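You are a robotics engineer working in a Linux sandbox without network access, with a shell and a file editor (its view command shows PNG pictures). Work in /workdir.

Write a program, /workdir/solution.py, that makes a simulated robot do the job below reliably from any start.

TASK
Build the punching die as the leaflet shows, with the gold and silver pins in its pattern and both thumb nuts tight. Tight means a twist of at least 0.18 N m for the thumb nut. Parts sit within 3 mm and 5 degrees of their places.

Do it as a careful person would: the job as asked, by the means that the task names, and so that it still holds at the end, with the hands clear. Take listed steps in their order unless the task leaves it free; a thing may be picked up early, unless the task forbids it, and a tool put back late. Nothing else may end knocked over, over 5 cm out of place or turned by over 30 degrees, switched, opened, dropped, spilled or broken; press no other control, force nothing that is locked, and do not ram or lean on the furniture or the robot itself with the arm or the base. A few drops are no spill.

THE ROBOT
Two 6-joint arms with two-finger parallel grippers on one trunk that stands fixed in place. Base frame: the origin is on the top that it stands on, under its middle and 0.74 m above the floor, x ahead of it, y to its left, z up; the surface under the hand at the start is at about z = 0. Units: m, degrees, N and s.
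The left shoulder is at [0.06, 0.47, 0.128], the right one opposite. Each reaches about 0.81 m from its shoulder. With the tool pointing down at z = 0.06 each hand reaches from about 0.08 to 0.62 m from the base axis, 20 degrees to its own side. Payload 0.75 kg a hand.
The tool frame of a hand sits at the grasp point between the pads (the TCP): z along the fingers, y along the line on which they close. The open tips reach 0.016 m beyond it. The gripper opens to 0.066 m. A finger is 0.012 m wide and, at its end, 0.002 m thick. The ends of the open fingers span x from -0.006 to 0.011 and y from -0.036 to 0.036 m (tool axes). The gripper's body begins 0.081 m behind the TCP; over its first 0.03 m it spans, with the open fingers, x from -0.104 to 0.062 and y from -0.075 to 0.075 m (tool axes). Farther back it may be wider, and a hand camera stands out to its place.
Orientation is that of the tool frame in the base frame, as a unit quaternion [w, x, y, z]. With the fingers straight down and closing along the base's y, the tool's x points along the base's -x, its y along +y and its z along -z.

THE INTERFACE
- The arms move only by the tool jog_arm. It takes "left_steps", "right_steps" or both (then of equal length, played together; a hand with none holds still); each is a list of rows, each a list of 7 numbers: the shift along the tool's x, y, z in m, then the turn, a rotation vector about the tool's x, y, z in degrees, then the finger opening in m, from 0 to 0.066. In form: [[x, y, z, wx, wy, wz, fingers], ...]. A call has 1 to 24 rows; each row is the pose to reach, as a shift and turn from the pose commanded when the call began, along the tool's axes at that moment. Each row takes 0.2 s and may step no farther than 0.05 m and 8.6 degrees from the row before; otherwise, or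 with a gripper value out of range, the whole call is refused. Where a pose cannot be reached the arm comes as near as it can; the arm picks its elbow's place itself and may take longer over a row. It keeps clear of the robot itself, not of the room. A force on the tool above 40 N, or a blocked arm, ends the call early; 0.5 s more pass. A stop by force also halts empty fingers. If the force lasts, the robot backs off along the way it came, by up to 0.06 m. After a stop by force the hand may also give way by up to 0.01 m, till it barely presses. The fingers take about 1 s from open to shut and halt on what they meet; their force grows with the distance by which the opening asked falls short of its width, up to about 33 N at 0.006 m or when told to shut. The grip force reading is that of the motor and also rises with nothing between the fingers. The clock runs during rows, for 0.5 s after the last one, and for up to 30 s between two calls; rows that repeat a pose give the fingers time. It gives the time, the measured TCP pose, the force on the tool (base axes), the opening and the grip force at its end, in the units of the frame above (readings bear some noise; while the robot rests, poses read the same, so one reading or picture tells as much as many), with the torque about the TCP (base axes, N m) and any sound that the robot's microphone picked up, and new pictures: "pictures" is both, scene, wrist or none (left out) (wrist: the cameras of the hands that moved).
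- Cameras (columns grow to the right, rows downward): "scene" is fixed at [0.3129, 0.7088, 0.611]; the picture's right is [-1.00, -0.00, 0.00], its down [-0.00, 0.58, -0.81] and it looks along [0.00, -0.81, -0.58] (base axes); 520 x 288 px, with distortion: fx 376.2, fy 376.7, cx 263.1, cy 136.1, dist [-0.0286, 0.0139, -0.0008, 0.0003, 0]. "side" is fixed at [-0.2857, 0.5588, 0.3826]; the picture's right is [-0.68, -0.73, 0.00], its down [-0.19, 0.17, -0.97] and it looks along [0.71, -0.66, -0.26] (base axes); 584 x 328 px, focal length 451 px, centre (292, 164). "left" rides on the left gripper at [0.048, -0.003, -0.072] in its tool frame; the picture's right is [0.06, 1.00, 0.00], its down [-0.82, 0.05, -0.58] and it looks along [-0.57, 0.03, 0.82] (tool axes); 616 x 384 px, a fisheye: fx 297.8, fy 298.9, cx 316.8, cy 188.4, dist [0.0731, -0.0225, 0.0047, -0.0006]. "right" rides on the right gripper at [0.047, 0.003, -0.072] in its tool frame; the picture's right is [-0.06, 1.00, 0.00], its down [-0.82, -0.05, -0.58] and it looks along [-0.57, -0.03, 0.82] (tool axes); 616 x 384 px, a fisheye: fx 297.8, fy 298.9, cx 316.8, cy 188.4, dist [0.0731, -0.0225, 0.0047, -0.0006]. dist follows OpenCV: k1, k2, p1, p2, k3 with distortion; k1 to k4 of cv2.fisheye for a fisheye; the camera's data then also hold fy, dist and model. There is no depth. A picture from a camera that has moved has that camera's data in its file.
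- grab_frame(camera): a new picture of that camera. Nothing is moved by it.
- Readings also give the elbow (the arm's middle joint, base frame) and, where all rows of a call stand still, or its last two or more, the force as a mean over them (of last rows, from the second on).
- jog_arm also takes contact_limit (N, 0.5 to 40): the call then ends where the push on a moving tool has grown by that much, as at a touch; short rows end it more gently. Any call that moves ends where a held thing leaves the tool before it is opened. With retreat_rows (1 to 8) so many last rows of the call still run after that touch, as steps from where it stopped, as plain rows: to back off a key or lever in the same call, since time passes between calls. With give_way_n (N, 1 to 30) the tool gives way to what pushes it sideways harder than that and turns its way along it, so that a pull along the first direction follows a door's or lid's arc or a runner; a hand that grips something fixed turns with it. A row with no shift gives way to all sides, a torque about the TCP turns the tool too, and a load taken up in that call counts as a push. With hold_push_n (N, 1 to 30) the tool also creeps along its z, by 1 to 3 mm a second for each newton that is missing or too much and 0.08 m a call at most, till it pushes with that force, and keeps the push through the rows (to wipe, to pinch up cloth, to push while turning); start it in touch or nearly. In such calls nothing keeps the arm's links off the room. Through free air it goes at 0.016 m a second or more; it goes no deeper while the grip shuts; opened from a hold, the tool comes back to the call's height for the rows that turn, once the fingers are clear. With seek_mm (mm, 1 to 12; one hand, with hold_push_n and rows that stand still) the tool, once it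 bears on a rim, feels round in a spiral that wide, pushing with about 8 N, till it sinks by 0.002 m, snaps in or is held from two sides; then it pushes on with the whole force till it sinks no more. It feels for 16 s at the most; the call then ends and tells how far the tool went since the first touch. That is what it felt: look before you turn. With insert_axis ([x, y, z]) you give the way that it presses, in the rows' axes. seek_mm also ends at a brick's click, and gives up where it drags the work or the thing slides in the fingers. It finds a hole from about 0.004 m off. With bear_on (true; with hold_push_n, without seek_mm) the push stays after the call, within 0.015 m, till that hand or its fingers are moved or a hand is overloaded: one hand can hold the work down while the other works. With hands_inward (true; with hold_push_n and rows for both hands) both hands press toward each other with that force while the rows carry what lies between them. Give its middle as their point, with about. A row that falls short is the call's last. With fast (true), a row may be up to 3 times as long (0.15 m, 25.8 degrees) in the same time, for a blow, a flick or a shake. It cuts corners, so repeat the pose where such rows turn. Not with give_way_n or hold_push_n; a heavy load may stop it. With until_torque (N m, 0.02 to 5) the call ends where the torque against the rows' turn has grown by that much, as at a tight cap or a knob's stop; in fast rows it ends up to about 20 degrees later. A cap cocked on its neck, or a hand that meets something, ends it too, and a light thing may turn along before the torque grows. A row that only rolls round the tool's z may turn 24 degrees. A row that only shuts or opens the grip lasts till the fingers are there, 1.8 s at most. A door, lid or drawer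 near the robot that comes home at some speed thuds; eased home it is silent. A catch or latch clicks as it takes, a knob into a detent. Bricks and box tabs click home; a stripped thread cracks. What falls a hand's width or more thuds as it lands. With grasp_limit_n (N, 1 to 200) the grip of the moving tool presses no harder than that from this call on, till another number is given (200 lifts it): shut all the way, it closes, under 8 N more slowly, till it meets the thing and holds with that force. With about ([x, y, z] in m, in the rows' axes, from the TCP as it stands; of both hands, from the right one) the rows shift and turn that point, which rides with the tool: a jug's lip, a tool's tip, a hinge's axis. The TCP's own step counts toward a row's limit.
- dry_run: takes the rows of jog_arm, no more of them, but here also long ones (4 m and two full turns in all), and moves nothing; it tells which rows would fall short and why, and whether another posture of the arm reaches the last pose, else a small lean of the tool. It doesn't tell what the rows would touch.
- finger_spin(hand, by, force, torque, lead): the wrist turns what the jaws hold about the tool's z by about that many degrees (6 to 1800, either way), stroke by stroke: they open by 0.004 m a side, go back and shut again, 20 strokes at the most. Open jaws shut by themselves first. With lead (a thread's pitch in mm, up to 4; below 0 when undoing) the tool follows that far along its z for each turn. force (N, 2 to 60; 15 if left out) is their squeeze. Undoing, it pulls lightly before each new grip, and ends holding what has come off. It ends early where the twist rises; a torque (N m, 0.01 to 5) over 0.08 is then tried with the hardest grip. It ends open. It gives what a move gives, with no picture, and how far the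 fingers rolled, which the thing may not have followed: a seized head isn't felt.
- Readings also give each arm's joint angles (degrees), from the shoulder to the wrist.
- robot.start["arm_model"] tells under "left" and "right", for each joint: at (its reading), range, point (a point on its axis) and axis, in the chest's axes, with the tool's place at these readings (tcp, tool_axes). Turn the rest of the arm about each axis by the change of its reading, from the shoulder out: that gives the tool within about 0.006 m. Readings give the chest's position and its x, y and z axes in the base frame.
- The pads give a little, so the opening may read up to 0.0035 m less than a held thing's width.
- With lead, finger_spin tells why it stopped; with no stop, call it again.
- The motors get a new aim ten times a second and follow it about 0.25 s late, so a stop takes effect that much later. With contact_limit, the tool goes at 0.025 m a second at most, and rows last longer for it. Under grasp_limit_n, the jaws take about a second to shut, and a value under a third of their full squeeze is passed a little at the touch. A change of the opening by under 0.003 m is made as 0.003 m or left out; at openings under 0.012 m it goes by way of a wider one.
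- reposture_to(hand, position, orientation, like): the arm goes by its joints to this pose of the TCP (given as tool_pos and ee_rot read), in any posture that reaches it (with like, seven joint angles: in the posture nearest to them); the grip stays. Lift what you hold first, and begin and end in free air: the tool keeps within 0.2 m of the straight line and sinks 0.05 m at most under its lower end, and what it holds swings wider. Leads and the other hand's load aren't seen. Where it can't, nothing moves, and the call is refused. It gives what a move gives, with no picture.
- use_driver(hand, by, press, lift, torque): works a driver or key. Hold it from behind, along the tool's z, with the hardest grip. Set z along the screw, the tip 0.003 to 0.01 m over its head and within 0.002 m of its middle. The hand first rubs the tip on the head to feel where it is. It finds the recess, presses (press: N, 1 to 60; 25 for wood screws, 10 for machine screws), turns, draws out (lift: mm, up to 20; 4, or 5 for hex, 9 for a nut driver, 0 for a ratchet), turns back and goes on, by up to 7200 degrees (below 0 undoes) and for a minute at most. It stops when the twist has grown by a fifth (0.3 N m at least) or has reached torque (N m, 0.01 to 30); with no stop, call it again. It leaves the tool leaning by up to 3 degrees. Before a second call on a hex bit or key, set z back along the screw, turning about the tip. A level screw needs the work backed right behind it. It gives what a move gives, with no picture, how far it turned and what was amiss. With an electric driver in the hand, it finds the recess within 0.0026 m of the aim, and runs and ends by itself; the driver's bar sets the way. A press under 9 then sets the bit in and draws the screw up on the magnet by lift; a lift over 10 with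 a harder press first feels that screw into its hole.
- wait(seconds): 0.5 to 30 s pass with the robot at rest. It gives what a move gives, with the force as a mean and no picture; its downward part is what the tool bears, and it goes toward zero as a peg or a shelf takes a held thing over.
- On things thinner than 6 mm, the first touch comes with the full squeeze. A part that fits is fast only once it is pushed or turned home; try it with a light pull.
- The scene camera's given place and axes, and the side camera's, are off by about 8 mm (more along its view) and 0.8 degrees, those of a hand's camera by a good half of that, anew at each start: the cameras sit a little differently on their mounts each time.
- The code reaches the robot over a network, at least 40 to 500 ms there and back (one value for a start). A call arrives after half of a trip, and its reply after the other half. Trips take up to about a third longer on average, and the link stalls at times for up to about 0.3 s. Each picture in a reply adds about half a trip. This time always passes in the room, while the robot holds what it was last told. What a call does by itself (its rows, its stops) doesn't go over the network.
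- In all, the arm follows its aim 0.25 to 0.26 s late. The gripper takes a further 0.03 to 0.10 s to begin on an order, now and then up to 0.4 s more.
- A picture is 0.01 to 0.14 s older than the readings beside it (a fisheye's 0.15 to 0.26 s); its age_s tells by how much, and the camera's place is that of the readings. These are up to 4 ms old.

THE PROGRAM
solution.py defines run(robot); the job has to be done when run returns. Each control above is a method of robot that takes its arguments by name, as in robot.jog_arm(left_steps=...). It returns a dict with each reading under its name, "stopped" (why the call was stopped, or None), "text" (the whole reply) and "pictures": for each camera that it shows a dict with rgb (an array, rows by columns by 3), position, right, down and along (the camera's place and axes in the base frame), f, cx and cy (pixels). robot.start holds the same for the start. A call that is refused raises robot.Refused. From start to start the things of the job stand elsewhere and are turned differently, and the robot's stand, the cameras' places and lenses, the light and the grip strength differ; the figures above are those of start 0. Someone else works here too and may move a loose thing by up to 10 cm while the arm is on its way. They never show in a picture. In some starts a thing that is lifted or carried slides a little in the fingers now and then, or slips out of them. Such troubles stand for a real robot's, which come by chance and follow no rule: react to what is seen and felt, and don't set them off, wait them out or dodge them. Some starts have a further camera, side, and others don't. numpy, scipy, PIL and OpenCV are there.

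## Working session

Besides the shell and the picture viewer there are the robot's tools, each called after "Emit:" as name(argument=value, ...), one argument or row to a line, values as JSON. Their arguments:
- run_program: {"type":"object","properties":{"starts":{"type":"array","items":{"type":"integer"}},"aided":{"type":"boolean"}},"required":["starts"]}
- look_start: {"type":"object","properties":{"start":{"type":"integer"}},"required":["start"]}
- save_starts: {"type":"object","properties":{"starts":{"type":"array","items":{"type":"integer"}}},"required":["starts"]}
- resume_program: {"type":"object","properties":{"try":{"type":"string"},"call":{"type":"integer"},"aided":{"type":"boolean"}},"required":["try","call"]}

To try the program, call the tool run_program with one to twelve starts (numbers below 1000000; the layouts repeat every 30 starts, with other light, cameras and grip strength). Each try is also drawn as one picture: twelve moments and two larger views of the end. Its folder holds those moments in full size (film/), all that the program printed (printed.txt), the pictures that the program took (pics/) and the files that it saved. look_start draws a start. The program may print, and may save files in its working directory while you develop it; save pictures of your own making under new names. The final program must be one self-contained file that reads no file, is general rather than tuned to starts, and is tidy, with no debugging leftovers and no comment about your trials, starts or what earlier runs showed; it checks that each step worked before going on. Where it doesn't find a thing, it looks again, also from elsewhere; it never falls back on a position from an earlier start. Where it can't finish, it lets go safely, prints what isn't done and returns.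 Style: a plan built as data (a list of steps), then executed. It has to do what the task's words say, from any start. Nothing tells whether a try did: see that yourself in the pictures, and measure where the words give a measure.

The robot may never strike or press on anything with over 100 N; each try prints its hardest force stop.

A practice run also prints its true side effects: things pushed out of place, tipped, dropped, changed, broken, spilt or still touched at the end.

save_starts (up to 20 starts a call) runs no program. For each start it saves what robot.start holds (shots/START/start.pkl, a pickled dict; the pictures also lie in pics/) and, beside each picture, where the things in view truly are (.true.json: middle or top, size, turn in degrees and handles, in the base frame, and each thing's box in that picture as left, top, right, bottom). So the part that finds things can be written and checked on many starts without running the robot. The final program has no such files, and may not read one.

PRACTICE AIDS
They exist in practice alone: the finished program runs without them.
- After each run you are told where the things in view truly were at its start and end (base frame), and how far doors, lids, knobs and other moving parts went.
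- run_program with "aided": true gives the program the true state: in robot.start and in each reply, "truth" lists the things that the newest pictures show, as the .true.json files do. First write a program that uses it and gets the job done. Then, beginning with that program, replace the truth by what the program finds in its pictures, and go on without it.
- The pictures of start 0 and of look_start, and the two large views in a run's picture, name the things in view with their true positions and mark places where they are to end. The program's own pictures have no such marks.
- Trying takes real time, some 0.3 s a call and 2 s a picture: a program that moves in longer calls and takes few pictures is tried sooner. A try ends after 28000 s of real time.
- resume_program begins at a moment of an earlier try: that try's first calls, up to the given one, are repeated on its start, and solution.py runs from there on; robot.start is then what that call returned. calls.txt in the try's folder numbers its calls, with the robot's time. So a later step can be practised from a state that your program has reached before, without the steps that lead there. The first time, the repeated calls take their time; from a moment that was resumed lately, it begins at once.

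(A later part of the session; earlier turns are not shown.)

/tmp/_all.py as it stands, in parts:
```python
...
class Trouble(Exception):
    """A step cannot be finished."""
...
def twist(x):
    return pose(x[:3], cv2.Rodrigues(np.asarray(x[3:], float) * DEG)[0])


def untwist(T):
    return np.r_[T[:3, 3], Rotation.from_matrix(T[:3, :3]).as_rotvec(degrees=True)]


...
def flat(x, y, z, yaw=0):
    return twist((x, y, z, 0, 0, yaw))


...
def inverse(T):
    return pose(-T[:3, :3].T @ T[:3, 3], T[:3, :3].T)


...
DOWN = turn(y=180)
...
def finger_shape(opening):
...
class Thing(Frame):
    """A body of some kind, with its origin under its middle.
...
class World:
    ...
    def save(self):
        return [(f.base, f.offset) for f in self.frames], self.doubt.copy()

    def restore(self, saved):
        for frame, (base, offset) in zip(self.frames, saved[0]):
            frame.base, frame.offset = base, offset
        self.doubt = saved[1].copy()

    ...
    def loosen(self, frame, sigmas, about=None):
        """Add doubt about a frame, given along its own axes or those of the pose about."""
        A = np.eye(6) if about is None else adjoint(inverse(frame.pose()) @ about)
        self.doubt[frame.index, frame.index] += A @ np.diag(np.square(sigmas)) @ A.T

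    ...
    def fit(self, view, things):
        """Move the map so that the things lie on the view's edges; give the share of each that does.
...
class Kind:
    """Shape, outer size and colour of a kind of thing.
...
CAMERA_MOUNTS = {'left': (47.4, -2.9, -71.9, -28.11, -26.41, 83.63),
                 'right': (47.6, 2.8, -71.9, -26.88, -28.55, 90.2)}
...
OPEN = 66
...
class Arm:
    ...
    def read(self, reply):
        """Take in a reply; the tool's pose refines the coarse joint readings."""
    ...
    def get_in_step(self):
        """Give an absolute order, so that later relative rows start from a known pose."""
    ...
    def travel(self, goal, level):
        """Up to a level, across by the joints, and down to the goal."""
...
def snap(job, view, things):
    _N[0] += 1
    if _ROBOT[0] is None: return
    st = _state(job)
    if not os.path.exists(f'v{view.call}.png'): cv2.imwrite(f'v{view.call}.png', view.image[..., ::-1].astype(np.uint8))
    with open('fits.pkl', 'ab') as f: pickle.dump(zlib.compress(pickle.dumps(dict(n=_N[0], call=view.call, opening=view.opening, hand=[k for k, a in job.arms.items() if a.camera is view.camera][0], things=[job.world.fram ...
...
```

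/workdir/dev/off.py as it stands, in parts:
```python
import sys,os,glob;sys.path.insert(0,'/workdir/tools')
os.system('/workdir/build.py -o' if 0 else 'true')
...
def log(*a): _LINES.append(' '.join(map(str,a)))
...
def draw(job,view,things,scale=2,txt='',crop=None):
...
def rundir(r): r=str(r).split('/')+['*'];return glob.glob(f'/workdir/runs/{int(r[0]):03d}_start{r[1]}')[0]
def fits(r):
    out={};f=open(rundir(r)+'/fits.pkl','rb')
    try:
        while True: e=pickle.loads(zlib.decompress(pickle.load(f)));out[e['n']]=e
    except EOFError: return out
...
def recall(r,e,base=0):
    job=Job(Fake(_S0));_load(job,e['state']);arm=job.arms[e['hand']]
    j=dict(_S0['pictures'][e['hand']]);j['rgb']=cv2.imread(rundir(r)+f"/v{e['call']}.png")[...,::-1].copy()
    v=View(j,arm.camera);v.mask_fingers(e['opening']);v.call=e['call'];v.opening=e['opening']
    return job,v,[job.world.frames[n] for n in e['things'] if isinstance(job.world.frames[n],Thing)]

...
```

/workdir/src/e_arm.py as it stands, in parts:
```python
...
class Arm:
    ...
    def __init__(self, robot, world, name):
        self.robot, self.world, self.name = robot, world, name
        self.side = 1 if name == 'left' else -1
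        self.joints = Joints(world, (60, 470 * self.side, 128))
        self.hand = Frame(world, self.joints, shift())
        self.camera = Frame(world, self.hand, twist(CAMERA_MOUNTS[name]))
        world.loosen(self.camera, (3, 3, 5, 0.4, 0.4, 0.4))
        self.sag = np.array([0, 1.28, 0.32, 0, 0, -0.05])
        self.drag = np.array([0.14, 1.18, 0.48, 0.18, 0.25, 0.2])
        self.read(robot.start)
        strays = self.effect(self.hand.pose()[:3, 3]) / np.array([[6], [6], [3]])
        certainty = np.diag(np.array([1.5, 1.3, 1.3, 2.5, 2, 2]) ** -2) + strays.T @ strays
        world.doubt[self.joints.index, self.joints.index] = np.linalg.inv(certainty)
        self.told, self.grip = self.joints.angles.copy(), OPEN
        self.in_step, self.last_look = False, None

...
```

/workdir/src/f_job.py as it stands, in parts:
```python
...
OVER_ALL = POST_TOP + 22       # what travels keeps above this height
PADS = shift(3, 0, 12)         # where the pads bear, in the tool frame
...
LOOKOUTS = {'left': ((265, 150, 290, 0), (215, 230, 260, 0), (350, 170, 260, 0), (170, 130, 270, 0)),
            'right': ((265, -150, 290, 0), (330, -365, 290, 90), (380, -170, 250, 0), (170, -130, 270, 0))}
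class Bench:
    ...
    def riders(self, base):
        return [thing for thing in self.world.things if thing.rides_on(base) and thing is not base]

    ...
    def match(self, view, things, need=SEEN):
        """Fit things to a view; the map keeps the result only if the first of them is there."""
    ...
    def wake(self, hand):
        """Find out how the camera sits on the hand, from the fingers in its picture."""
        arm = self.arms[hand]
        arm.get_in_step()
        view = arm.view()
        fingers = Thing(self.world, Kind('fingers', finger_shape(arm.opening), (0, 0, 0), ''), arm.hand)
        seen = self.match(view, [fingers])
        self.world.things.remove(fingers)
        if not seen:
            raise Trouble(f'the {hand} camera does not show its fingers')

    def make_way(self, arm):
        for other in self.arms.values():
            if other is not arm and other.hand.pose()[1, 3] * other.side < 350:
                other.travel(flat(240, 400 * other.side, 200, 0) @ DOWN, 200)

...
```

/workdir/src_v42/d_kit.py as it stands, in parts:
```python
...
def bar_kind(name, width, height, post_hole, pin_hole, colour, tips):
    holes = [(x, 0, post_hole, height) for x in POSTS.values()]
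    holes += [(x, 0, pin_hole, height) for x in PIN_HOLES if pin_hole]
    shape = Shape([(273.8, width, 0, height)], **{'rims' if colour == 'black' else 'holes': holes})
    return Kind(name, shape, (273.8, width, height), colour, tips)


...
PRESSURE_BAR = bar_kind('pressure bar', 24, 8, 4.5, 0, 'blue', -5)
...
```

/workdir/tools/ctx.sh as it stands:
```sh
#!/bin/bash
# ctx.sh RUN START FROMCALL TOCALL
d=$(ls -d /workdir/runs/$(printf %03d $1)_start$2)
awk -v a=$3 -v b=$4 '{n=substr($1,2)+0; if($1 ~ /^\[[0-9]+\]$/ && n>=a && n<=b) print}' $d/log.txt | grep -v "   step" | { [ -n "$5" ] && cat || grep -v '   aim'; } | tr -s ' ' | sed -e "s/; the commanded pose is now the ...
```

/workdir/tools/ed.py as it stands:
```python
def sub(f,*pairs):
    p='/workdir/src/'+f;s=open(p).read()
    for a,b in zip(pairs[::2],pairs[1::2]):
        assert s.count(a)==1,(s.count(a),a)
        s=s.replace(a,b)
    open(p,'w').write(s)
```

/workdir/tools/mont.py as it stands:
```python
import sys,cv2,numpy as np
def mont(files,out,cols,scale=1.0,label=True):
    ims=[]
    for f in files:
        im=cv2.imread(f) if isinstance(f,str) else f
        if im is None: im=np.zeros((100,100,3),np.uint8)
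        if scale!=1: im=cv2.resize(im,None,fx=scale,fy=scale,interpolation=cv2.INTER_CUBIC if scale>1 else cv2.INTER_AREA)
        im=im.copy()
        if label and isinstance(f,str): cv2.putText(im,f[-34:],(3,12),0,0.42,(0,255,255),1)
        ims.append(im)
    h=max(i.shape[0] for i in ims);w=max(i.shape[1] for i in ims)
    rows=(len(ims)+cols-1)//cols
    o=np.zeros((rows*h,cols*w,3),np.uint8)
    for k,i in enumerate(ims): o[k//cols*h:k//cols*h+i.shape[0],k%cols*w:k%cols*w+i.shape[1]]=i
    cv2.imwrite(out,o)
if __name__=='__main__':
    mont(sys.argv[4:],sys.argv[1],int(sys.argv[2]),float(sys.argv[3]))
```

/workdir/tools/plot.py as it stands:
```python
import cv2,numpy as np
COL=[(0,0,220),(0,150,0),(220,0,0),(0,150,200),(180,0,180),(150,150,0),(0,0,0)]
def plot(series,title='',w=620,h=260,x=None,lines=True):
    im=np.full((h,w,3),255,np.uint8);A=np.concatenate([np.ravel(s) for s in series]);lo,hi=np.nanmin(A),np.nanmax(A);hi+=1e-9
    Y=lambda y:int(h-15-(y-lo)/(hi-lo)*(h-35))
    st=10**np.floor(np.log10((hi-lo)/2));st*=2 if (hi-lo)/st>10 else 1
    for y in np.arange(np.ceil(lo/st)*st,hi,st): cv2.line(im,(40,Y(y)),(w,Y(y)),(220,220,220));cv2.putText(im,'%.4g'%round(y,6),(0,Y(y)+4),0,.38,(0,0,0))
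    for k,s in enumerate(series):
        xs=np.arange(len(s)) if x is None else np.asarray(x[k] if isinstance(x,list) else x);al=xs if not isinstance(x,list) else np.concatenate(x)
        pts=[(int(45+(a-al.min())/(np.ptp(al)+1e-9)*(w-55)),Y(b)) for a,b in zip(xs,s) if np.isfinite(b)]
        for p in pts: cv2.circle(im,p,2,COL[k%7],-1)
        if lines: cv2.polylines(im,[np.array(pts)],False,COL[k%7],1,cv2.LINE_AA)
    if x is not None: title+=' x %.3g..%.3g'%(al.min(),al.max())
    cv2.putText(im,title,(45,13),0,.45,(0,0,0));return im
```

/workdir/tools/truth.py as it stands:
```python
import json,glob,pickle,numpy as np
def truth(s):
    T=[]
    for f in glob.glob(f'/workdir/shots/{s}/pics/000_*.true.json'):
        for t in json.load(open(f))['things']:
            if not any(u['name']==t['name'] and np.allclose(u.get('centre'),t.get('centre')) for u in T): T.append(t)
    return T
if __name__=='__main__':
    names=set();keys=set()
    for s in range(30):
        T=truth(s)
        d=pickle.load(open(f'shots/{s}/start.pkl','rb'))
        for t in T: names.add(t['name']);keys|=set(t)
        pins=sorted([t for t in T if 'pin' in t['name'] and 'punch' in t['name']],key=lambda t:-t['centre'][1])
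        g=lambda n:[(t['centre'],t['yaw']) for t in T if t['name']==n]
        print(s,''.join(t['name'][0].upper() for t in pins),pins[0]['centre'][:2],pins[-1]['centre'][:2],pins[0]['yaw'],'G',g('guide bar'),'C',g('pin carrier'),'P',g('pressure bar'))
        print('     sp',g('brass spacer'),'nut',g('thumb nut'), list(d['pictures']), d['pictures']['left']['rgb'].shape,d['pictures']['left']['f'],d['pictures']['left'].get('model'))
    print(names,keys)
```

```bash
cd /workdir && W=200 tools/ctx.sh 35 137 0 25 | head -30; W=200 tools/ctx.sh 35 142 0 25 | head -30; grep -h "fit#[12] " runs/03[135]_start*/log.txt | awk '{printf "%s/%s ", substr($3,8),$5} NR%12==0{print ""}'; cat > /tmp/a.py <<'E'
exec(open('/workdir/dev/off.py').read())
ims=[]
for r,n in (('35/143',1),('35/137',2),('35/142',2)):
    F=fits(r);job,v,th=recall(r,F[n]);arm=job.arms[F[n]['hand']]
    f=Thing(job.world, Kind('fingers', finger_shape(F[n]['opening']), (0, 0, 0), ''), arm.hand)
    b=arm.camera.offset;sh=job.world.fit(v,[f]);print(r,sh,untwist(inverse(b)@arm.camera.offset))
    ims.append(draw(job,v,[f],1.4,r))
for r,n in (('35/143',23),('35/137',46),('35/142',46)):
    F=fits(r);job,v,th=recall(r,F[n]);arm=job.arms[F[n]['hand']];job.world.fit(v,th)
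    f=Thing(job.world, Kind('fingers', finger_shape(F[n]['opening']), (0, 0, 0), ''), arm.hand)
    print(untwist(inverse(twist(CAMERA_MOUNTS[arm.name]))@arm.camera.offset))
    ims.append(draw(job,v,th+[f],1.4,r))
mont([ims[i] for i in (0,3,1,4,2,5)],'/workdir/v/m1.png',2)
E
python3 /tmp/a.py
```

```text
[0] STEP 0 wake left t 0.0 real 0.0 09:30:15
[2] fit#1 finger:0.92 prior 1.6 n 180
[2] STEP 1 wake right t 2.3 real 3.63 09:30:18
[4] fit#2 finger:0.90 prior 4.6 n 180
[4] STEP 2 learn_arm right t 5.1 real 6.31 09:30:21
[7] fit#3 die:0.91 prior 2.6 n 563
[9] fit#4 die:0.88 prior 1.8 n 555
[9] learn [ 0.79 0.02 -1.68 -2.19 2.63 0.96] [295.79 -20.28 90.48]
[11] fit#5 die:0.89 prior 3.2 n 584
[11] learn [ 0.83 0.27 -2.01 -2.12 3.01 1.83] [293.92 -18.9 89.69]
[13] fit#6 die:0.89 prior 3.2 n 455
[13] learn [ 0.87 0.17 -1.93 -2.15 3.08 1.84] [294.6 -19.84 89.73]
[13] STEP 3 find right guide bar 1 t 30.2 real 24.3 09:30:39
[16] fit#7 guide :0.97 prior 0.8 n 384
[16] STEP 4 find right pin carrier 1 t 39.9 real 32.15 09:30:47
[18] fit#8 pin ca:0.85 prior 1.3 n 303
[18] STEP 5 find right pressure bar 1 t 43.4 real 37.54 09:30:52
[20] fit#9 pressu:0.71 prior 0.4 n 254
[20] fit#10 pressu:0.55 prior 1.9 n 107
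[20] STEP 6 find right rack 2 t 47.1 real 42.25 09:30:57
[22] fit#11 rack:0.94 gold p:0.84 gold p:0.88 gold p:0.84 gold p:0.81 gold p:0.87 gold p:0.83 gold p:0.78 gold p:0.65 prior 2.6 n 847
[22] STEP 7 learn_arm left t 54.7 real 47.61 09:31:02
[25] fit#12 die:0.87 prior 1.8 n 552
[0] STEP 0 wake left t 0.0 real 0.0 09:29:28
[2] fit#1 finger:0.97 prior 2.0 n 180
[2] STEP 1 wake right t 1.8 real 2.72 09:29:31
[4] fit#2 finger:0.83 prior 4.4 n 180
[4] STEP 2 learn_arm right t 4.0 real 4.7 09:29:33
[7] fit#3 die:0.92 prior 4.1 n 565
[9] fit#4 die:0.93 prior 1.8 n 556
[9] learn [-1.53 -0.19 -1.76 4.35 1.63 1.96] [301.95 -16.64 90.3 ]
[11] fit#5 die:0.89 prior 3.4 n 567
[11] learn [-1.48 0.12 -2.22 4.4 2.06 3.06] [300.26 -15.14 89.33]
[13] fit#6 die:0.89 prior 3.4 n 464
[13] learn [-1.43 0.09 -2.25 4.38 2.15 2.94] [300.92 -15.86 89.47]
[13] STEP 3 find right guide bar 1 t 25.3 real 20.06 09:29:48
[16] fit#7 guide :0.98 prior 1.3 n 384
[16] STEP 4 find right pin carrier 1 t 33.9 real 26.06 09:29:54
[18] fit#8 pin ca:0.89 prior 0.7 n 308
[18] STEP 5 find right pressure bar 1 t 36.7 real 28.8 09:29:57
[20] fit#9 pressu:0.71 prior 0.7 n 252
[20] fit#10 pressu:0.42 prior 1.0 n 160
[20] fit#11 pressu:0.35 prior 5.2 n 254
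[22] fit#12 pressu:0.72 prior 0.8 n 254
[22] fit#13 pressu:0.50 prior 5.7 n 247
[22] fit#14 pressu:0.45 prior 5.3 n 246
[22] STEP 6 find right rack 2 t 43.1 real 36.67 09:30:05
[24] fit#15 rack:0.93 gold p:0.87 gold p:0.85 gold p:0.84 gold p:0.75 gold p:0.86 gold p:0.86 gold p:0.82 gold p:0.81 prior 2.7 n 902
[24] STEP 7 learn_arm left t 49.2 real 42.52 09:30:11
0.96/1.8 0.98/2.1 0.97/2.3 0.95/1.9 0.97/1.6 0.96/0.9 0.92/1.9 0.93/2.2 0.97/2.0 0.97/1.4 0.93/3.0 0.96/2.9 
0.94/3.5 0.93/2.0 0.98/2.4 0.97/2.3 0.97/1.5 0.97/2.0 0.95/1.8 0.98/1.6 0.98/1.8 0.96/2.1 0.97/0.8 0.97/2.2 
0.94/1.8 0.85/1.4 0.95/2.3 0.92/3.1 0.99/1.5 0.94/2.1 0.98/2.0 0.96/2.1 0.95/1.3 0.95/2.6 0.97/1.3 0.97/1.2 
0.96/1.9 0.96/0.7 0.93/2.0 0.93/1.9 0.98/1.5 0.96/1.2 0.97/2.4 0.98/2.4 0.97/1.8 0.95/1.4 0.99/2.7 0.95/2.2 
0.98/2.5 0.94/1.6 0.92/1.6 0.90/4.6 0.91/3.0 0.92/0.7 0.96/1.5 0.95/2.6 0.98/1.7 0.95/1.8 0.95/1.8 0.96/1.6 
0.97/2.0 0.83/4.4 0.79/2.3 0.90/1.7 0.98/1.3 0.96/1.6 0.95/1.7 0.97/1.7 35/143 [0.79] [-1.76  1.93  3.16 -0.05 -0.69  0.43]
35/137 [0.9] [ 3.26 -4.15  6.85 -0.18 -0.89  1.32]
35/142 [0.82] [ 5.8  -4.42  5.73  0.13 -0.76  1.18]
[-1.72  1.7   3.36 -0.17 -0.74  0.4 ]
[ 2.61 -4.02  6.68 -0.1  -0.56  1.23]
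[ 5.23 -4.31  5.49  0.17 -0.44  1.14]
```

View /workdir/v/m1.png

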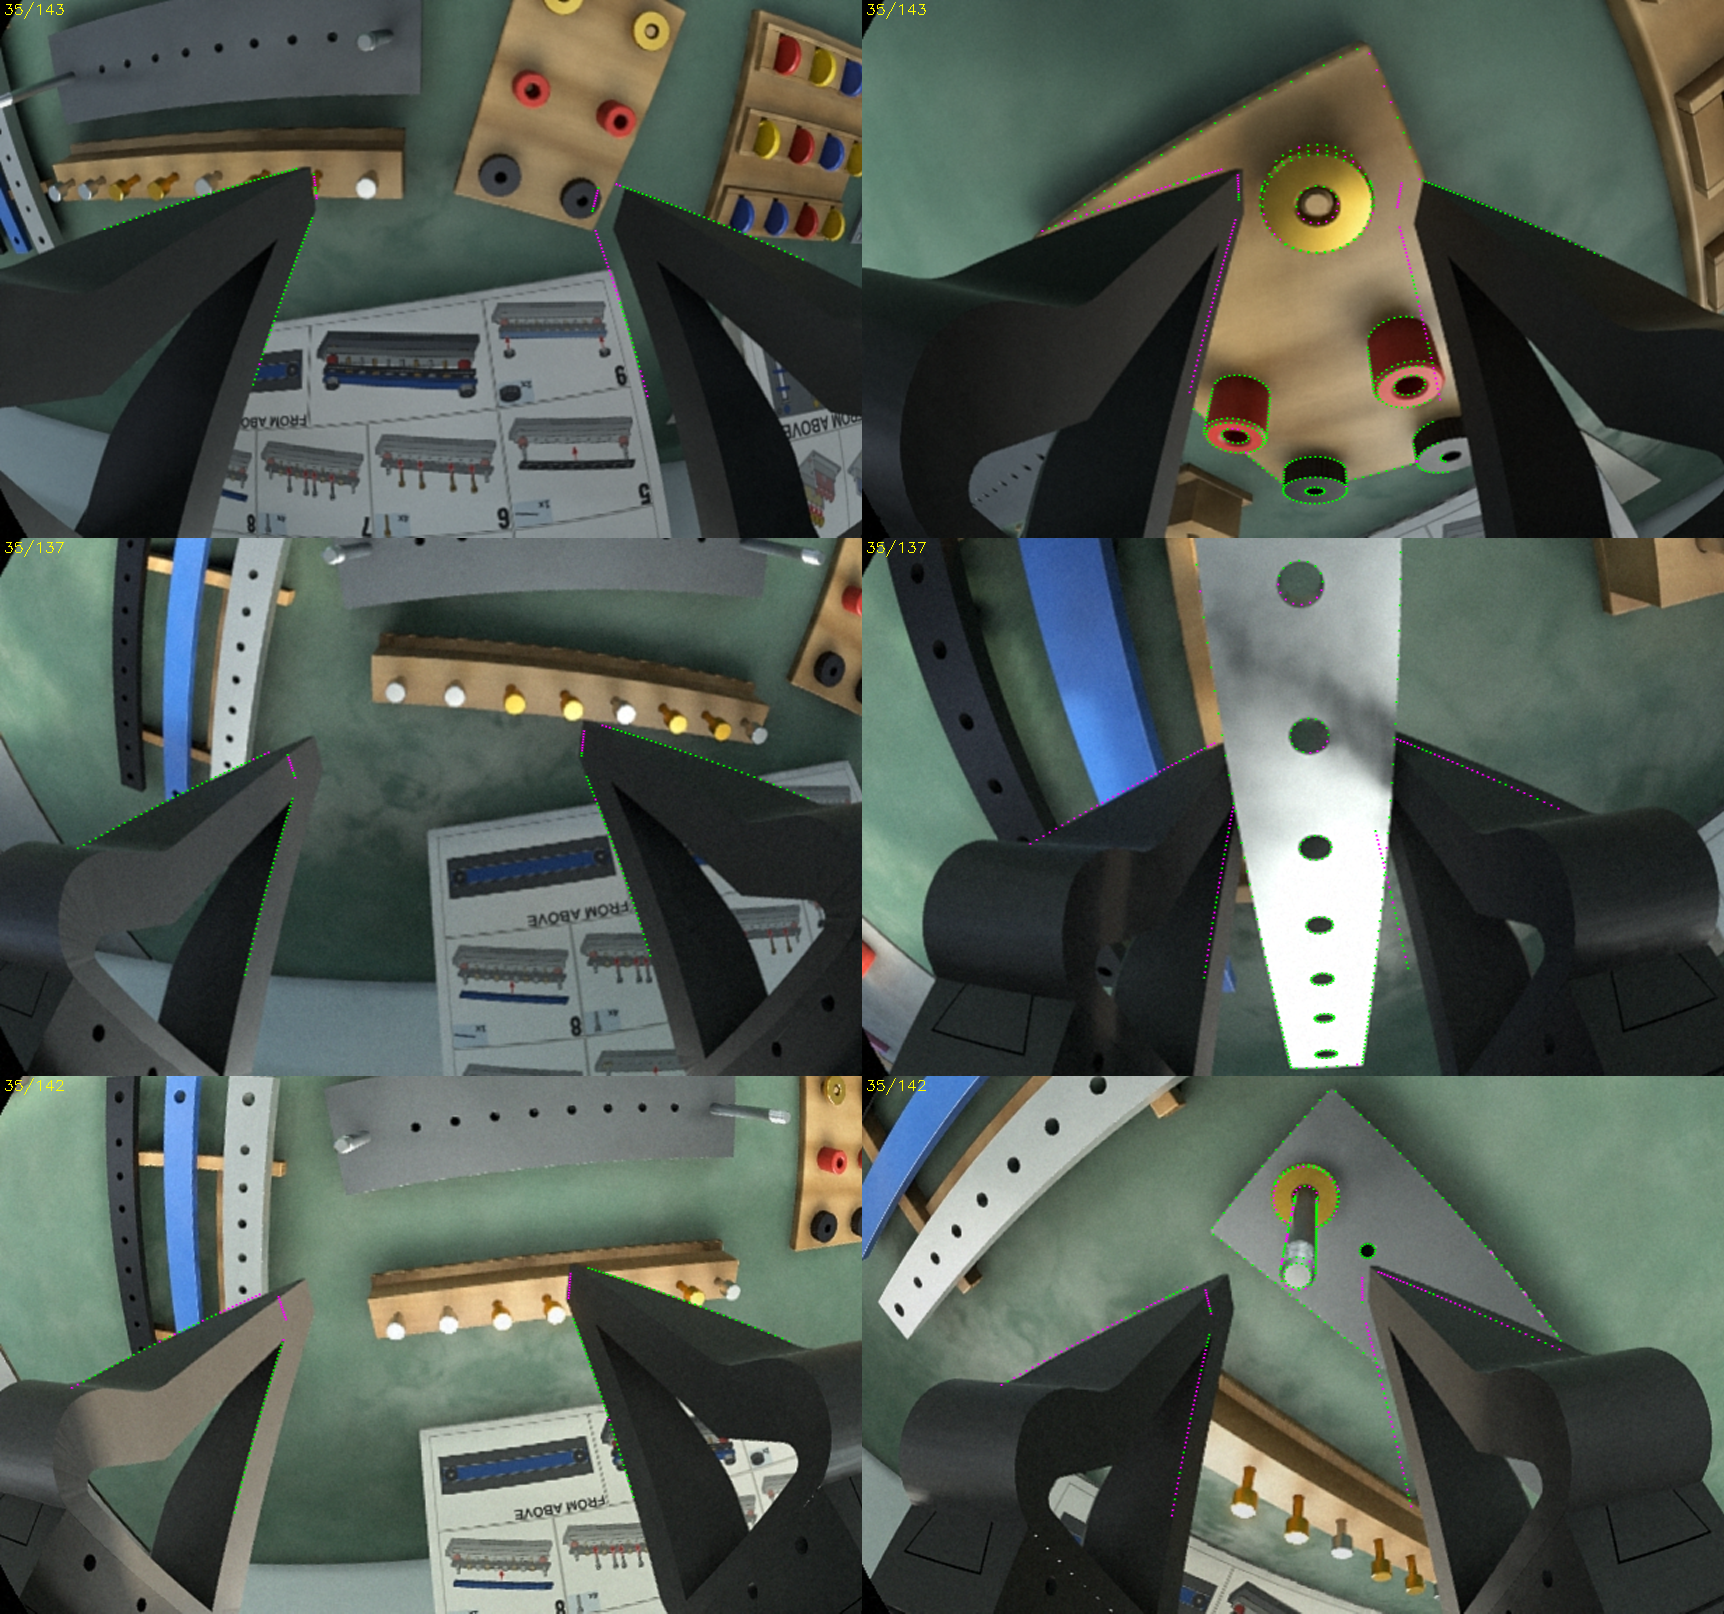

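```bash
cd /workdir && sed -n 128,223p src/b_shape.py; cat > /tmp/a.py <<'E'
exec(open('/workdir/dev/off.py').read())
for s in (134,135,136,138,139,140,141,144,145):
    r=f'35/{s}';F=fits(r)
    for hand in ('left','right'):
        out=[]
        for lo,hi in ((60,70),(30,45),(20,26)):
            ns=[n for n,e in F.items() if n>30 and e['hand']==hand and lo<e['opening']<hi and not any(f['base']==('F',[1,4][hand=='right']) and 'kind' in f for f in e['state']['frames'])]
            n=ns[len(ns)//2];job,v,th=recall(r,F[n]);arm=job.arms[hand]
            f=Thing(job.world, Kind('fingers', finger_shape(F[n]['opening']), (0, 0, 0), ''), arm.hand)
            job.world.loosen(arm.camera,(.5,.5,.5,0,0,0))
            b=arm.camera.offset;sh=job.world.fit(v,[f]);out.append(f"{F[n]['opening']:.1f}: {sh[0]:.2f} {(arm.camera.offset-b)[:3,3]}")
        print(s,hand[0],' | '.join(out))
E
python3 /tmp/a.py
```

```text
class View:
    """One picture of a hand's fisheye camera; free marks what the fingers leave in sight."""

    def __init__(self, picture, camera):
        self.image = picture['rgb'].astype(np.float32)
        self.height, self.width = self.image.shape[:2]
        self.focal = np.array([picture['f'], picture['fy']])
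        self.centre = np.array([picture['cx'], picture['cy']])
        self.lens = np.r_[np.array(picture['dist'])[::-1], 1]
        self.camera, self.free, self.layers = camera, np.ones((self.height, self.width), bool), {}

    def project(self, points):
        """Pixels of points given in the camera's frame."""
        off = np.hypot(points[..., 0], points[..., 1]) + 1e-9
        angle = np.arctan2(off, points[..., 2])
        bent = angle * np.polyval(self.lens, np.minimum(angle, 1.5) ** 2)
        return points[..., :2] * (bent / off)[..., None] * self.focal + self.centre

    def pixels(self, points):
        return self.project(carry(inverse(self.camera.pose()), points))

    def shows(self, pixels, behind_fingers=True):
        u, v = np.moveaxis(np.round(pixels).astype(int), -1, 0)
        inside = (u > 3) & (u < self.width - 4) & (v > 3) & (v < self.height - 4)
        return inside & self.free[v * inside, u * inside] if behind_fingers else inside

    def sample(self, pixels, image=None, smooth=cv2.INTER_LINEAR):
        return cv2.remap(self.image if image is None else image, pixels.astype(np.float32), None,
                         smooth, borderMode=cv2.BORDER_REPLICATE)

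    def mask_fingers(self, opening):
        mask = np.zeros(self.free.shape, np.uint8)
        for side, corners in zip((-1, 1), finger_corners(opening)):
            corners[0] += (corners[0] - corners[1]) * 0.18
            corners[4] += (corners[3] - corners[4]) * 0.09
            rim = np.vstack([np.linspace(a, b, 8) for a, b in zip(corners, corners[1:])])
            rim = self.project(carry(inverse(self.camera.offset), rim))
            out = rim[-1, 0] + side * 900
            rim = np.vstack([rim, (out, rim[-1, 1] - 40), (out, 900), (rim[0, 0], 900)])
            cv2.fillPoly(mask, [np.round(rim).astype(np.int32)], 1)
        self.free = cv2.dilate(mask, np.ones((7, 7), np.uint8)) == 0

    def edge_layers(self, blur):
        """Strength of edges in eight directions, spread over blur pixels."""
        if not self.layers:
            smooth = cv2.GaussianBlur(self.image, (0, 0), 0.8)
            gx, gy = (cv2.Sobel(smooth, -1, i, 1 - i, scale=1 / 8) for i in (1, 0))
            xx, xy, yy = (gx * gx).mean(2), (gx * gy).mean(2), (gy * gy).mean(2)
            self.layers[0] = []
            for angle in np.arange(8) * np.pi / 8:
                c, s = np.cos(angle), np.sin(angle)
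                across = np.maximum(c * c * xx + 2 * c * s * xy + s * s * yy, 0)
                edge = np.maximum(np.sqrt(across) - 1.5 * np.sqrt(np.maximum(xx + yy - across, 0)) - 0.4, 0)
                self.layers[0].append((edge / (edge + 2.5)).astype(np.float32))
        if blur not in self.layers:
            disc = cv2.getStructuringElement(cv2.MORPH_ELLIPSE, (blur // 2 * 2 + 1,) * 2)
            layers = [cv2.GaussianBlur(cv2.dilate(e, disc), (0, 0), 0.6 * blur) for e in self.layers[0]]
            self.layers[blur] = np.pad(layers, ((0, 0), (1, 1), (1, 1)), constant_values=0.15)
        return self.layers[blur]

    def search(self, marks, motion, blurs, count=2500):
        """The x, in standard deviations, for which marks moved by motion @ x lie best on edges."""
        chance, size = np.random.default_rng(0), motion.shape[2]
        mean, spread = np.zeros(size), np.eye(size)
        layer = np.round(np.arctan2(marks.normal[:, 1], marks.normal[:, 0]) / (np.pi / 8)).astype(np.int32) % 8
        motion, start = motion.astype(np.float32), marks.pixel.astype(np.float32) + 1.5
        weight = (marks.weight / marks.weight.sum()).astype(np.float32)
        for blur in blurs:
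            layers = self.edge_layers(blur)
            trials = (mean + chance.standard_normal((count, size)) @ spread.T).astype(np.float32)
            trials[0] = mean
            u, v = (np.clip(trials @ motion[:, i].T + start[:, i], 0, limit + 1).astype(np.int32)
                    for i, limit in enumerate((self.width, self.height)))
            score = layers.ravel()[(layer * (self.height + 2) + v) * (self.width + 2) + u] @ weight
            best = trials[np.argsort(0.002 * (trials ** 2).sum(1) - score)[:count // 40]]
            mean = (best[0] + best[:8].mean(0)) / 2
            spread = np.linalg.cholesky((best - mean).T @ (best - mean) * 1.2 / len(best)
                                        + 0.03 * spread @ spread.T + 1e-8 * np.eye(size))
        return best[0].astype(float)

    def nearest_edges(self, marks, reach):
        """Distance along each mark's normal to the best edge within reach, and that edge's strength."""
        steps = np.arange(-reach - 1.5, reach + 1.6, 0.5)
        across = marks.pixel[:, None] + marks.normal[:, None] * steps[:, None]
        along = (marks.normal[:, ::-1] * (1, -1) * np.where(marks.dark, 0.5, 1)[:, None])[:, None]
        colour = sum(self.sample(across + along * i, smooth=cv2.INTER_CUBIC) for i in (-1, 0, 1)) / 3
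        slope = (colour[:, 4:] - colour[:, :-4] + colour[:, 3:-1] - colour[:, 1:-3]) / 3
        slope = np.where(marks.dark[:, None], slope.mean(2), np.sqrt((slope ** 2).mean(2)))
        before, here, after, steps = slope[:, :-2], slope[:, 1:-1], slope[:, 2:], steps[3:-3]
        peaks = np.where((here >= before) & (here > after) & (here > 1), here, 0)
        best = np.arange(len(peaks)), (np.sqrt(peaks) * np.exp(-1.4 * (steps / reach) ** 2)).argmax(1)
        curve = np.minimum(before[best] - 2 * here[best] + after[best], -1e-6)
        fine = np.clip(0.25 * (before[best] - after[best]) / curve, -0.5, 0.5)
        return steps[best[1]] + fine, peaks[best]

Traceback (most recent call last):
  File "/tmp/a.py", line 8, in <module>
    n=ns[len(ns)//2];job,v,th=recall(r,F[n]);arm=job.arms[hand]
      ~~^^^^^^^^^^^^
IndexError: list index out of range
```

```bash
cd /workdir && sed -i 's/            n=ns\[len(ns)\/\/2\]/            if not ns: continue\n            n=ns[len(ns)\/\/2]/; s/(20,26)/(18,26)/' /tmp/a.py && python3 /tmp/a.py
```

```text
134 l 
134 r 
135 l 
135 r 
136 l 
136 r 
138 l 
138 r 
139 l 
139 r 
140 l 
140 r 
141 l 
141 r 
144 l 
144 r 
145 l 
145 r 
```

```bash
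cd /workdir && cat > /tmp/a.py <<'E'
exec(open('/workdir/dev/off.py').read())
for s in (134,135,136,138,139,140,141,144,145):
    r=f'35/{s}';F=fits(r)
    for hand in ('left','right'):
        out=[]
        for lo,hi in ((60,70),(30,45),(18,26)):
            ns=[n for n,e in F.items() if n>30 and e['hand']==hand and lo<e['opening']<hi and len(e['things'])>2]
            for n in ns[len(ns)//2:]:
                job,v,th=recall(r,F[n]);arm=job.arms[hand]
                if job.riders(arm.hand): continue
                f=Thing(job.world, Kind('fingers', finger_shape(F[n]['opening']), (0, 0, 0), ''), arm.hand)
                job.world.loosen(arm.camera,(.5,.5,.5,0,0,0))
                b=arm.camera.offset;sh=job.world.fit(v,[f]);out.append(f"{F[n]['opening']:.1f}: {sh[0]:.2f} {(arm.camera.offset-b)[:3,3]}")
                break
        print(s,hand[0],' | '.join(out))
E
python3 /tmp/a.py
```

```text
134 l 66.0: 0.93 [-0.05 -0.13 -0.02] | 39.9: 0.95 [-0.13 -0.08  0.19] | 24.8: 0.96 [-0.09 -0.08  0.08]
134 r 66.0: 0.97 [-0.03  0.07  0.02] | 39.0: 0.98 [-0.22  0.03  0.36] | 22.6: 0.95 [-0.03  0.06 -0.03]
135 l 66.0: 0.97 [-0.02 -0.04  0.04] | 39.9: 0.98 [-0.08  0.    0.08] | 24.4: 0.98 [-0.14 -0.03  0.22]
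135 r 66.0: 0.97 [-0.04  0.12 -0.03] | 39.1: 0.99 [-0.14  0.03  0.13] | 22.5: 0.95 [-0.09  0.05 -0.  ]
136 l 66.0: 0.98 [-0.05 -0.06  0.03] | 39.8: 0.98 [-0.2  -0.01  0.32] | 24.5: 0.99 [-0.14  0.03  0.19]
136 r 66.0: 0.96 [ 0.03  0.08 -0.13] | 39.1: 0.99 [-0.13  0.03  0.17] | 22.4: 0.97 [-0.2   0.04  0.31]
138 l 65.9: 0.92 [-0.08 -0.2   0.13] | 40.0: 0.90 [-0.05 -0.09 -0.02] | 24.8: 0.94 [-0.17 -0.12  0.24]
138 r 65.9: 0.87 [-0.03  0.08  0.1 ] | 40.0: 0.98 [-0.11  0.04  0.02] | 22.7: 0.91 [ 0.03  0.05 -0.21]
139 l 66.0: 0.92 [-0.07 -0.1   0.12] | 40.0: 0.87 [-0.13 -0.06  0.26] | 24.4: 0.98 [-0.21 -0.01  0.42]
139 r 66.0: 0.99 [-0.02  0.08 -0.05] | 39.4: 0.98 [ 0.01  0.02 -0.19] | 22.8: 0.97 [-0.01  0.05 -0.12]
140 l 65.9: 0.98 [ 0.01 -0.12 -0.03] | 40.0: 0.96 [ 0.01 -0.08 -0.11] | 22.7: 0.96 [-0.04 -0.08 -0.01]
140 r 65.9: 0.96 [ 0.01  0.04 -0.12] | 39.4: 0.99 [ 0.13  0.04 -0.42] | 22.7: 0.97 [-0.04  0.05 -0.04]
141 l 65.8: 0.99 [-0.04 -0.12  0.05] | 40.0: 0.99 [-0.07 -0.06 -0.  ] | 25.3: 0.99 [-0.19 -0.07  0.29]
141 r 66.0: 0.93 [ 0.05  0.08 -0.29] | 39.4: 0.99 [-0.03  0.01 -0.12] | 22.7: 0.94 [-0.07 -0.01 -0.08]
144 l 66.1: 0.98 [-0.02 -0.12  0.  ] | 39.9: 0.96 [-0.13 -0.04  0.19] | 24.5: 0.98 [-0.27 -0.03  0.5 ]
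144 r 66.1: 0.99 [ 0.    0.05 -0.12] | 39.2: 0.99 [-0.03  0.01 -0.08] | 22.4: 0.97 [-0.29 -0.04  0.41]
145 l 66.0: 0.98 [ 0.02 -0.14 -0.1 ] | 40.0: 0.98 [-0.11 -0.12  0.16] | 25.4: 0.99 [-0.03 -0.2  -0.02]
145 r 66.0: 0.94 [ 0.03  0.12 -0.24] | 40.0: 0.99 [-0.03  0.07 -0.09] | 22.6: 0.97 [-0.1   0.07  0.02]
```

```bash
cd /workdir && python3 - <<'E'
import sys;sys.path.insert(0,'/workdir/tools')
from ed import sub
sub('f_job.py','''        """Find out how the camera sits on the hand, from the fingers in its picture."""
        arm = self.arms[hand]
        arm.get_in_step()
        view = arm.view()
        fingers = Thing(self.world, Kind('fingers', finger_shape(arm.opening), (0, 0, 0), ''), arm.hand)
        seen = self.match(view, [fingers])
        self.world.things.remove(fingers)
        if not seen:
            raise Trouble(f'the {hand} camera does not show its fingers')
''','''        """Find out how the camera sits on the hand, from the fingers in its pictures at several openings.

        One picture can mislead, so each in turn leads the fit, and the result that suits all of them is kept.
        """
        arm, looks, results = self.arms[hand], [], []
        arm.get_in_step()
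        self.make_way(arm)
        for place, arm.grip in zip(LOOKOUTS[hand], (OPEN, 44, 22)):
            arm.travel(flat(*place) @ DOWN, OVER_ALL + 60)
            looks.append((arm.view(), Kind('fingers', finger_shape(arm.opening), (0, 0, 0), '')))
        fingers = Thing(self.world, None, arm.hand)
        before = self.world.save()
        for first in range(len(looks)):
            shares = []
            for view, fingers.kind in looks[first:] + looks[:first]:
                snap(self, view, [])  #D
                shares.append(self.world.fit(view, [fingers])[0])
            log('wake', np.array(shares), untwist(inverse(twist(CAMERA_MOUNTS[hand])) @ arm.camera.offset))  #D
            results.append((np.mean(shares), self.world.save()))
            self.world.restore(before)
        self.world.things.remove(fingers)
        share, result = max(results, key=lambda pair: pair[0])
        if share < 0.7:
            raise Trouble(f'the {hand} camera does not show its fingers')
        self.world.restore(result)
''')
E
cat > /tmp/a.py <<'E'
exec(open('/workdir/dev/off.py').read())
import itertools
for s in (137,142,143,138,139):
    r=f'35/{s}';F=fits(r)
    for hand in ('left','right'):
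        picks=[1+(hand=='right')]
        for lo,hi in ((30,45),(18,26)):
            for n in [n for n,e in F.items() if n>15 and e['hand']==hand and lo<e['opening']<hi and len(e['things'])>1]:
                job,v,th=recall(r,F[n]);arm=job.arms[hand]
                if not job.riders(arm.hand): picks.append(n);break
        if len(picks)<2: continue
        job,_,_=recall(r,F[picks[0]]);arm=job.arms[hand];looks=[]
        for n in picks:
            v=recall(r,F[n])[1];v.camera=arm.camera;looks.append((v,Kind('fingers', finger_shape(F[n]['opening']), (0, 0, 0), '')))
        f=Thing(job.world,None,arm.hand);b=job.world.save()
        for first in range(len(looks)):
            sh=[]
            for v,f.kind in looks[first:]+looks[:first]: sh.append(job.world.fit(v,[f])[0])
            print(s,hand,np.array(sh),untwist(inverse(twist(CAMERA_MOUNTS[hand]))@arm.camera.offset));job.world.restore(b)
E
python3 /tmp/a.py
```

```text
137 left [0.92 0.98] [-1.79  3.77 -3.26  0.01  0.26  0.14]
137 left [0.98 0.89] [-1.81  3.76 -3.23  0.01  0.27  0.14]
137 right [0.9  0.19] [ 3.2  -4.16  6.89 -0.16 -0.85  1.33]
137 right [0.93 0.95] [-1.53 -0.64 -4.21 -0.06  0.07  0.27]
142 left [0.97 0.92] [-0.1   4.82  0.21  0.19  0.21 -0.42]
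142 left [0.92 0.97] [-0.12  4.82  0.22  0.2   0.22 -0.42]
142 right [0.82 0.28] [ 5.72 -4.47  5.74  0.11 -0.7   1.2 ]
142 right [0.98 0.95] [ 1.17 -0.67 -5.92  0.49  0.16  0.07]
143 left [0.79 0.35] [-1.84  1.92  3.12 -0.08 -0.65  0.45]
143 left [0.99 0.96] [-4.94 -0.89 11.57 -0.07 -0.12 -0.26]
138 left [0.91 0.98 0.95] [ 6.56 -2.91 -5.12  0.12  0.67  0.13]
138 left [0.98 0.94 0.91] [ 6.52 -2.9  -5.11  0.12  0.69  0.13]
138 left [0.93 0.91 0.98] [ 6.54 -2.9  -5.11  0.12  0.68  0.13]
138 right [0.92 0.96 0.85] [-0.92  0.28 -2.48  0.13 -0.09  0.05]
138 right [0.96 0.84 0.92] [-0.91  0.3  -2.48  0.14 -0.09  0.06]
138 right [0.67 0.51 0.44] [-2.44 -3.99 13.12  0.21  0.16 -0.11]
139 left [0.96 0.99 0.99] [ 3.21 -0.07  1.93  0.46  0.02  0.11]
139 left [0.99 0.99 0.96] [ 3.19 -0.06  1.98  0.48  0.03  0.1 ]
139 left [0.99 0.96 0.99] [ 3.21 -0.06  1.96  0.47  0.01  0.1 ]
139 right [0.95 0.99 0.99] [-7.43  1.7   1.53 -0.12 -0.19 -0.05]
139 right [0.99 0.99 0.96] [-7.39  1.7   1.56 -0.1  -0.21 -0.04]
139 right [0.99 0.96 0.99] [-7.42  1.7   1.58 -0.1  -0.2  -0.04]
```

```bash
cd /workdir && python3 - <<'E'
import sys;sys.path.insert(0,'/workdir/tools')
from ed import sub
sub('e_arm.py','''        world.loosen(self.camera, (3, 3, 5, 0.4, 0.4, 0.4))
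''','')
sub('f_job.py','''        fingers = Thing(self.world, None, arm.hand)
''','''        fingers = Thing(self.world, None, arm.hand)
        self.world.loosen(arm.camera, (3, 3, 5, 0.4, 0.4, 0.4))
''')
E
W=200 tools/ctx.sh 35 140 535 590 | grep -v "  dip"| head -70; grep -h watched runs/035_start1{34,35,36,38,39,40,41,44,45}/log.txt | tr -s ' ' | sed 's/\] \[/|/g' | cut -d'|' -f2 | paste - - - | cut -c1-200
```

```text
[535] fit#155 die:0.80 guide :0.90 pin ca:0.95 gold p:0.73 silver:0.81 gold p:0.80 gold p:0.80 silver:0.78 silver:0.81 prior 1.4 n 451
[535] mounted 0.81 [ 0.1 -0.17 0.8 0.01 0.01 -0. ]
[535] STEP 24 mount pressure bar right die 0 92 75 t 839.6 real 841.89 09:43:54
[535] choose 1.41 59.39 [ 35.21 5.55 125.11 0.85 51.85 42.16]
[535] choose 1.41 59.39 [ 35.21 5.55 125.11 0.85 51.85 42.16]
[535] pick pressure bar
[539] fit#156 pressu:0.98 prior 2.5 n 114
[541] fit#157 pressu:0.98 prior 1.4 n 111
[543] dip 18.29 told 16.29 left 3.74
[544] dip 18.29 told 20.03 left -0.29
[545] fit#158 pressu:0.97 prior 1.1 n 113
[545] closed in [ 0.16 -0.68 0.05 0.42 0.09 0.17]
[546] grip 23.5
[548] fit#159 pressu:0.95 prior 0.7 n 114
[548] held [-1.45 -0.08 -1.06] [-1.43 0.1 -0.85 -1.43 -0.26 0.8 ] w 23.5
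[548] choose 6.13 6.3 [ 61.13 33.31 68.34 0.37 80.39 -31.09]
[548] thread pressure bar
[551] fit#160 die:0.80 guide :0.91 pin ca:0.92 silver:0.72 gold p:0.74 silver:0.77 silver:0.64 prior 2.2 n 301
[551] fit#161 pressu:0.97 prior 1.0 n 113
[551] held [-0.81 -0.1 -1.63] [ 0.63 0.19 -1.01 0.64 -0.22 -0.13] w 23.5
[554] fit#162 pressu:0.94 prior 0.8 n 113
[554] held [-0.17 -0.12 -1.55] [ 0.64 -0.14 -0.1 0.64 0.1 0.26] w 23.5
[555] fit#163 die:0.93 guide :0.95 pin ca:0.70 buffer:0.78 silver:0.68 gold p:0.75 gold p:0.73 silver:0.68 silver:0.19 pressu:0.96 prior 2.7 n 449
[555] watched [-123.86 -1.12 92.62 119.94 -1. 92.15] [-4.29 -0.32 -0.09 -4.29 -0.35 1.24] [ 3.45 -0.1 -1.65] die [301.62 -23.53 0.08 0.02 0. 90.56]
[558] dip 11.27 told 9.27 left 0.8
[559] fit#164 pressu:0.45 prior 0.6 n 112
[559] fit#165 pressu:0.45 prior 0.7 n 112
[559] TROUBLE the pressure bar has slipped
[563] choose 7.38 5.88 [ 61.43 34.1 66.58 0.37 81.22 -30.73]
[563] thread pressure bar
[566] fit#166 die:0.78 guide :0.82 pin ca:0.95 silver:0.70 gold p:0.73 silver:0.71 prior 1.4 n 288
[566] fit#167 pressu:0.97 prior 0.6 n 112
[566] held [ 1.8 -0.07 -2.02] [-1.87 0.21 -0.91 -1.86 -0.15 0.18] w 23.5
[569] fit#168 pressu:0.98 prior 0.4 n 112
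[569] held [ 1.67 -0.1 -1.89] [-0.13 -0.1 0.22 -0.13 0.04 0.04] w 23.5
[570] fit#169 die:0.94 guide :0.97 pin ca:0.76 buffer:0.79 silver:0.70 gold p:0.70 gold p:0.65 silver:0.62 pressu:0.95 prior 1.6 n 425
[570] watched [-122.63 -0.31 94.41 121.16 -0.58 95.43] [-2.2 -0.07 -0.05 -2.2 -0.23 0.36] [ 3.47 -0.06 -1.97] die [301.59 -23.49 0.08 0.02 0. 90.57]
[576] dip 10.49 told 8.49 left 4.43
[577] dip 10.49 told 11.49 left -1.11
[578] fit#170 pressu:0.77 prior 0.6 n 105
[578] held [ 3.06 -0.05 -1.94] [-0.41 -0.06 0.6 -0.41 0.07 -0.54] w 23.5
[578] dipped 0 [ 0.23 -0.25 -8.1 0.24 -0.62 -10.15]
[581] fit#171 pressu:0.94 prior 0.9 n 105
[581] held [ 3.06 -0.1 -1.7 ] [-0.02 -0.27 2.08 0. 0.17 -1.61] w 23.5
[581] worked 81 [0 0] [-0.31 75.95 0.45 77.97]
[584] fit#172 die:0.87 guide :0.83 pin ca:0.74 pressu:0.54 prior 1.6 n 306
[584] mounted 0.54 [-0.02 -0.31 -0.16 0. 0.01 0.01]
[584] STEP 25 mount thumb nut left die 121.9 92 89 t 920.8 real 942.92 09:45:35
[584] choose 0.13 20.35 [-37.93 18.17 105.2 0.61 56.69 4.03]
[584] choose 0.13 20.35 [-37.93 18.17 105.2 0.61 56.69 4.03]
[584] pick thumb nut
[588] fit#173 tray:0.87 thumb :0.93 thumb :0.94 prior 1.7 n 170
[590] fit#174 tray:0.84 thumb :0.91 prior 1.1 n 127
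 0.58 -0.09 -0.52 0.58 -0.11 -0.69	-0.13 -0.03 -0.16 -0.13 -0.66 -0.71	-2.92 -0.48 0.03 -2.92 -0.49 0.45
 0.71 -0.18 0.06 0.71 -0.12 -0.08	 0.29 -0.3 -0.34 0.28 0.09 -0.01	-4.03 0.1 0.56 -4.03 -0.05 -0.27
 0.73 0.03 -0.52 0.73 -0.15 -0.85	 0.12 -0.11 -0.38 0.12 -0.15 -0.01	-3.08 0.29 0.52 -3.07 -0.17 -0.13
 0.29 -0.25 -0.39 0.29 -0.02 -0.22	-0.29 0.02 0.09 -0.29 -0.19 -0.5 	-3.05 0.05 -0.04 -3.05 -0.32 0.79
 1.01 -0.25 -0.23 1.01 -0.1 -0.59	-0.26 -0.11 -0.89 -0.26 0.13 -0.44	-3.04 -0.26 0.39 -3.05 -0.16 -0.18
 1.61 0.08 -0.2 1.61 0.21 -0.21	 0.06 0.16 0.24 0.06 -0.2 -0.09	-4.29 -0.32 -0.09 -4.29 -0.35 1.24
-2.2 -0.07 -0.05 -2.2 -0.23 0.36	 1.41 -0.06 0.06 1.41 -0.01 0.38	 0.81 -0.63 0.1 0.81 -0.27 0.42
-3.33 0.25 0.57 -3.33 -0.11 0.08	 1.2 -0.38 0.5 1.2 -0.08 0.57	 0.75 -0.35 -0.19 0.75 -0.12 0.29
-2.04 -0.36 0.35 -2.03 -0.13 0.04	 0.52 0.5 -0.54 0.52 0.38 -0.48	-0. -0.32 -0.64 -0. 0.04 -0.26
-2.46 -0.31 0.47 -2.46 -0.45 0.22		
```

```bash
cd /workdir && python3 - <<'E'
import sys;sys.path.insert(0,'/workdir/tools')
from ed import sub
sub('d_kit.py',"""**{'rims' if colour == 'black' else 'holes': holes})""","""**{'holes' if colour == 'light' else 'rims': holes})""")
E
cat > /tmp/a.py <<'E'
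exec(open('/workdir/dev/off.py').read())
for s in (134,135,136,138,139,140,141,144,145):
    r=f'35/{s}';F=fits(r)
    L=open(rundir(r)+'/log.txt').read().split('\n')
    i=[k for k,l in enumerate(L) if 'watched' in l][2]
    n=int(L[i-1].split('fit#')[1].split()[0])
    job,v,th=recall(r,F[n]);job.world.fit(v,th);bar=job.one[PRESSURE_BAR];ref=untwist(inverse(PADS)@bar.offset@DOWN)
    out=[]
    for w in (24,23.8,23.6,23.4):
        PRESSURE_BAR.shape=bar_kind('x',w,8,4.5,0,'blue',-5).shape
        job,v,th=recall(r,F[n-1]);job.world.loosen(th[0],(5,0.2,2,0.2,1.5,0.2));sh=job.world.fit(v,th);sh=job.world.fit(v,th)
        out.append(f'{w}: {sh[0]:.2f} {(untwist(inverse(PADS)@th[0].offset@DOWN)-ref)[[0,2]]}')
    PRESSURE_BAR.shape=bar_kind('x',24,8,4.5,0,'blue',-5).shape
    print(s,ref[[0,2]],*out)
for r,n in (('35/140',164),('34/124',9)):
    job,v,th=recall(r,fits(r)[n]);print(job.world.fit(v,th))
E
python3 /tmp/a.py
```

```text
134 [ 2.95 -2.43] 24: 0.95 [-1.29  0.31] 23.8: 0.93 [ 0.06 -0.31] 23.6: 0.94 [ 1.17 -0.88] 23.4: 0.97 [ 2.37 -1.48]
135 [ 2.28 -1.8 ] 24: 0.98 [-3.26 -0.05] 23.8: 0.95 [-2.13 -0.68] 23.6: 0.93 [-0.92 -1.28] 23.4: 0.95 [ 0.4  -1.88]
136 [ 4.28 -1.48] 24: 0.96 [-1.99  0.29] 23.8: 0.94 [-0.7  -0.37] 23.6: 0.95 [ 0.67 -1.03] 23.4: 0.97 [ 2.08 -1.69]
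138 [3.89 0.07] 24: 0.94 [-0.62  0.26] 23.8: 0.94 [ 0.72 -0.42] 23.6: 0.95 [ 1.98 -1.04] 23.4: 0.95 [ 3.26 -1.69]
139 [ 4.18 -2.47] 24: 0.98 [-1.57  0.06] 23.8: 0.98 [-0.38 -0.53] 23.6: 0.97 [ 0.78 -1.11] 23.4: 0.96 [ 2.03 -1.68]
140 [ 3.48 -1.65] 24: 0.94 [-2.03  0.29] 23.8: 0.94 [-0.8  -0.55] 23.6: 0.93 [ 0.5  -1.05] 23.4: 0.94 [ 1.7  -1.79]
141 [ 3.65 -1.96] 24: 0.97 [-2.34 -0.09] 23.8: 0.97 [-1.14 -0.69] 23.6: 0.95 [ 0.13 -1.23] 23.4: 0.97 [ 1.52 -1.85]
144 [ 2.43 -1.79] 24: 0.96 [-0.48  0.16] 23.8: 0.97 [ 0.76 -0.57] 23.6: 0.95 [ 2.09 -1.19] 23.4: 0.95 [ 3.53 -1.92]
145 [ 1.77 -2.17] 24: 0.96 [-1.27  0.22] 23.8: 0.95 [ 0.13 -0.24] 23.6: 0.96 [ 1.29 -0.85] 23.4: 0.97 [ 2.52 -1.41]
[0.93]
[0.93]
```

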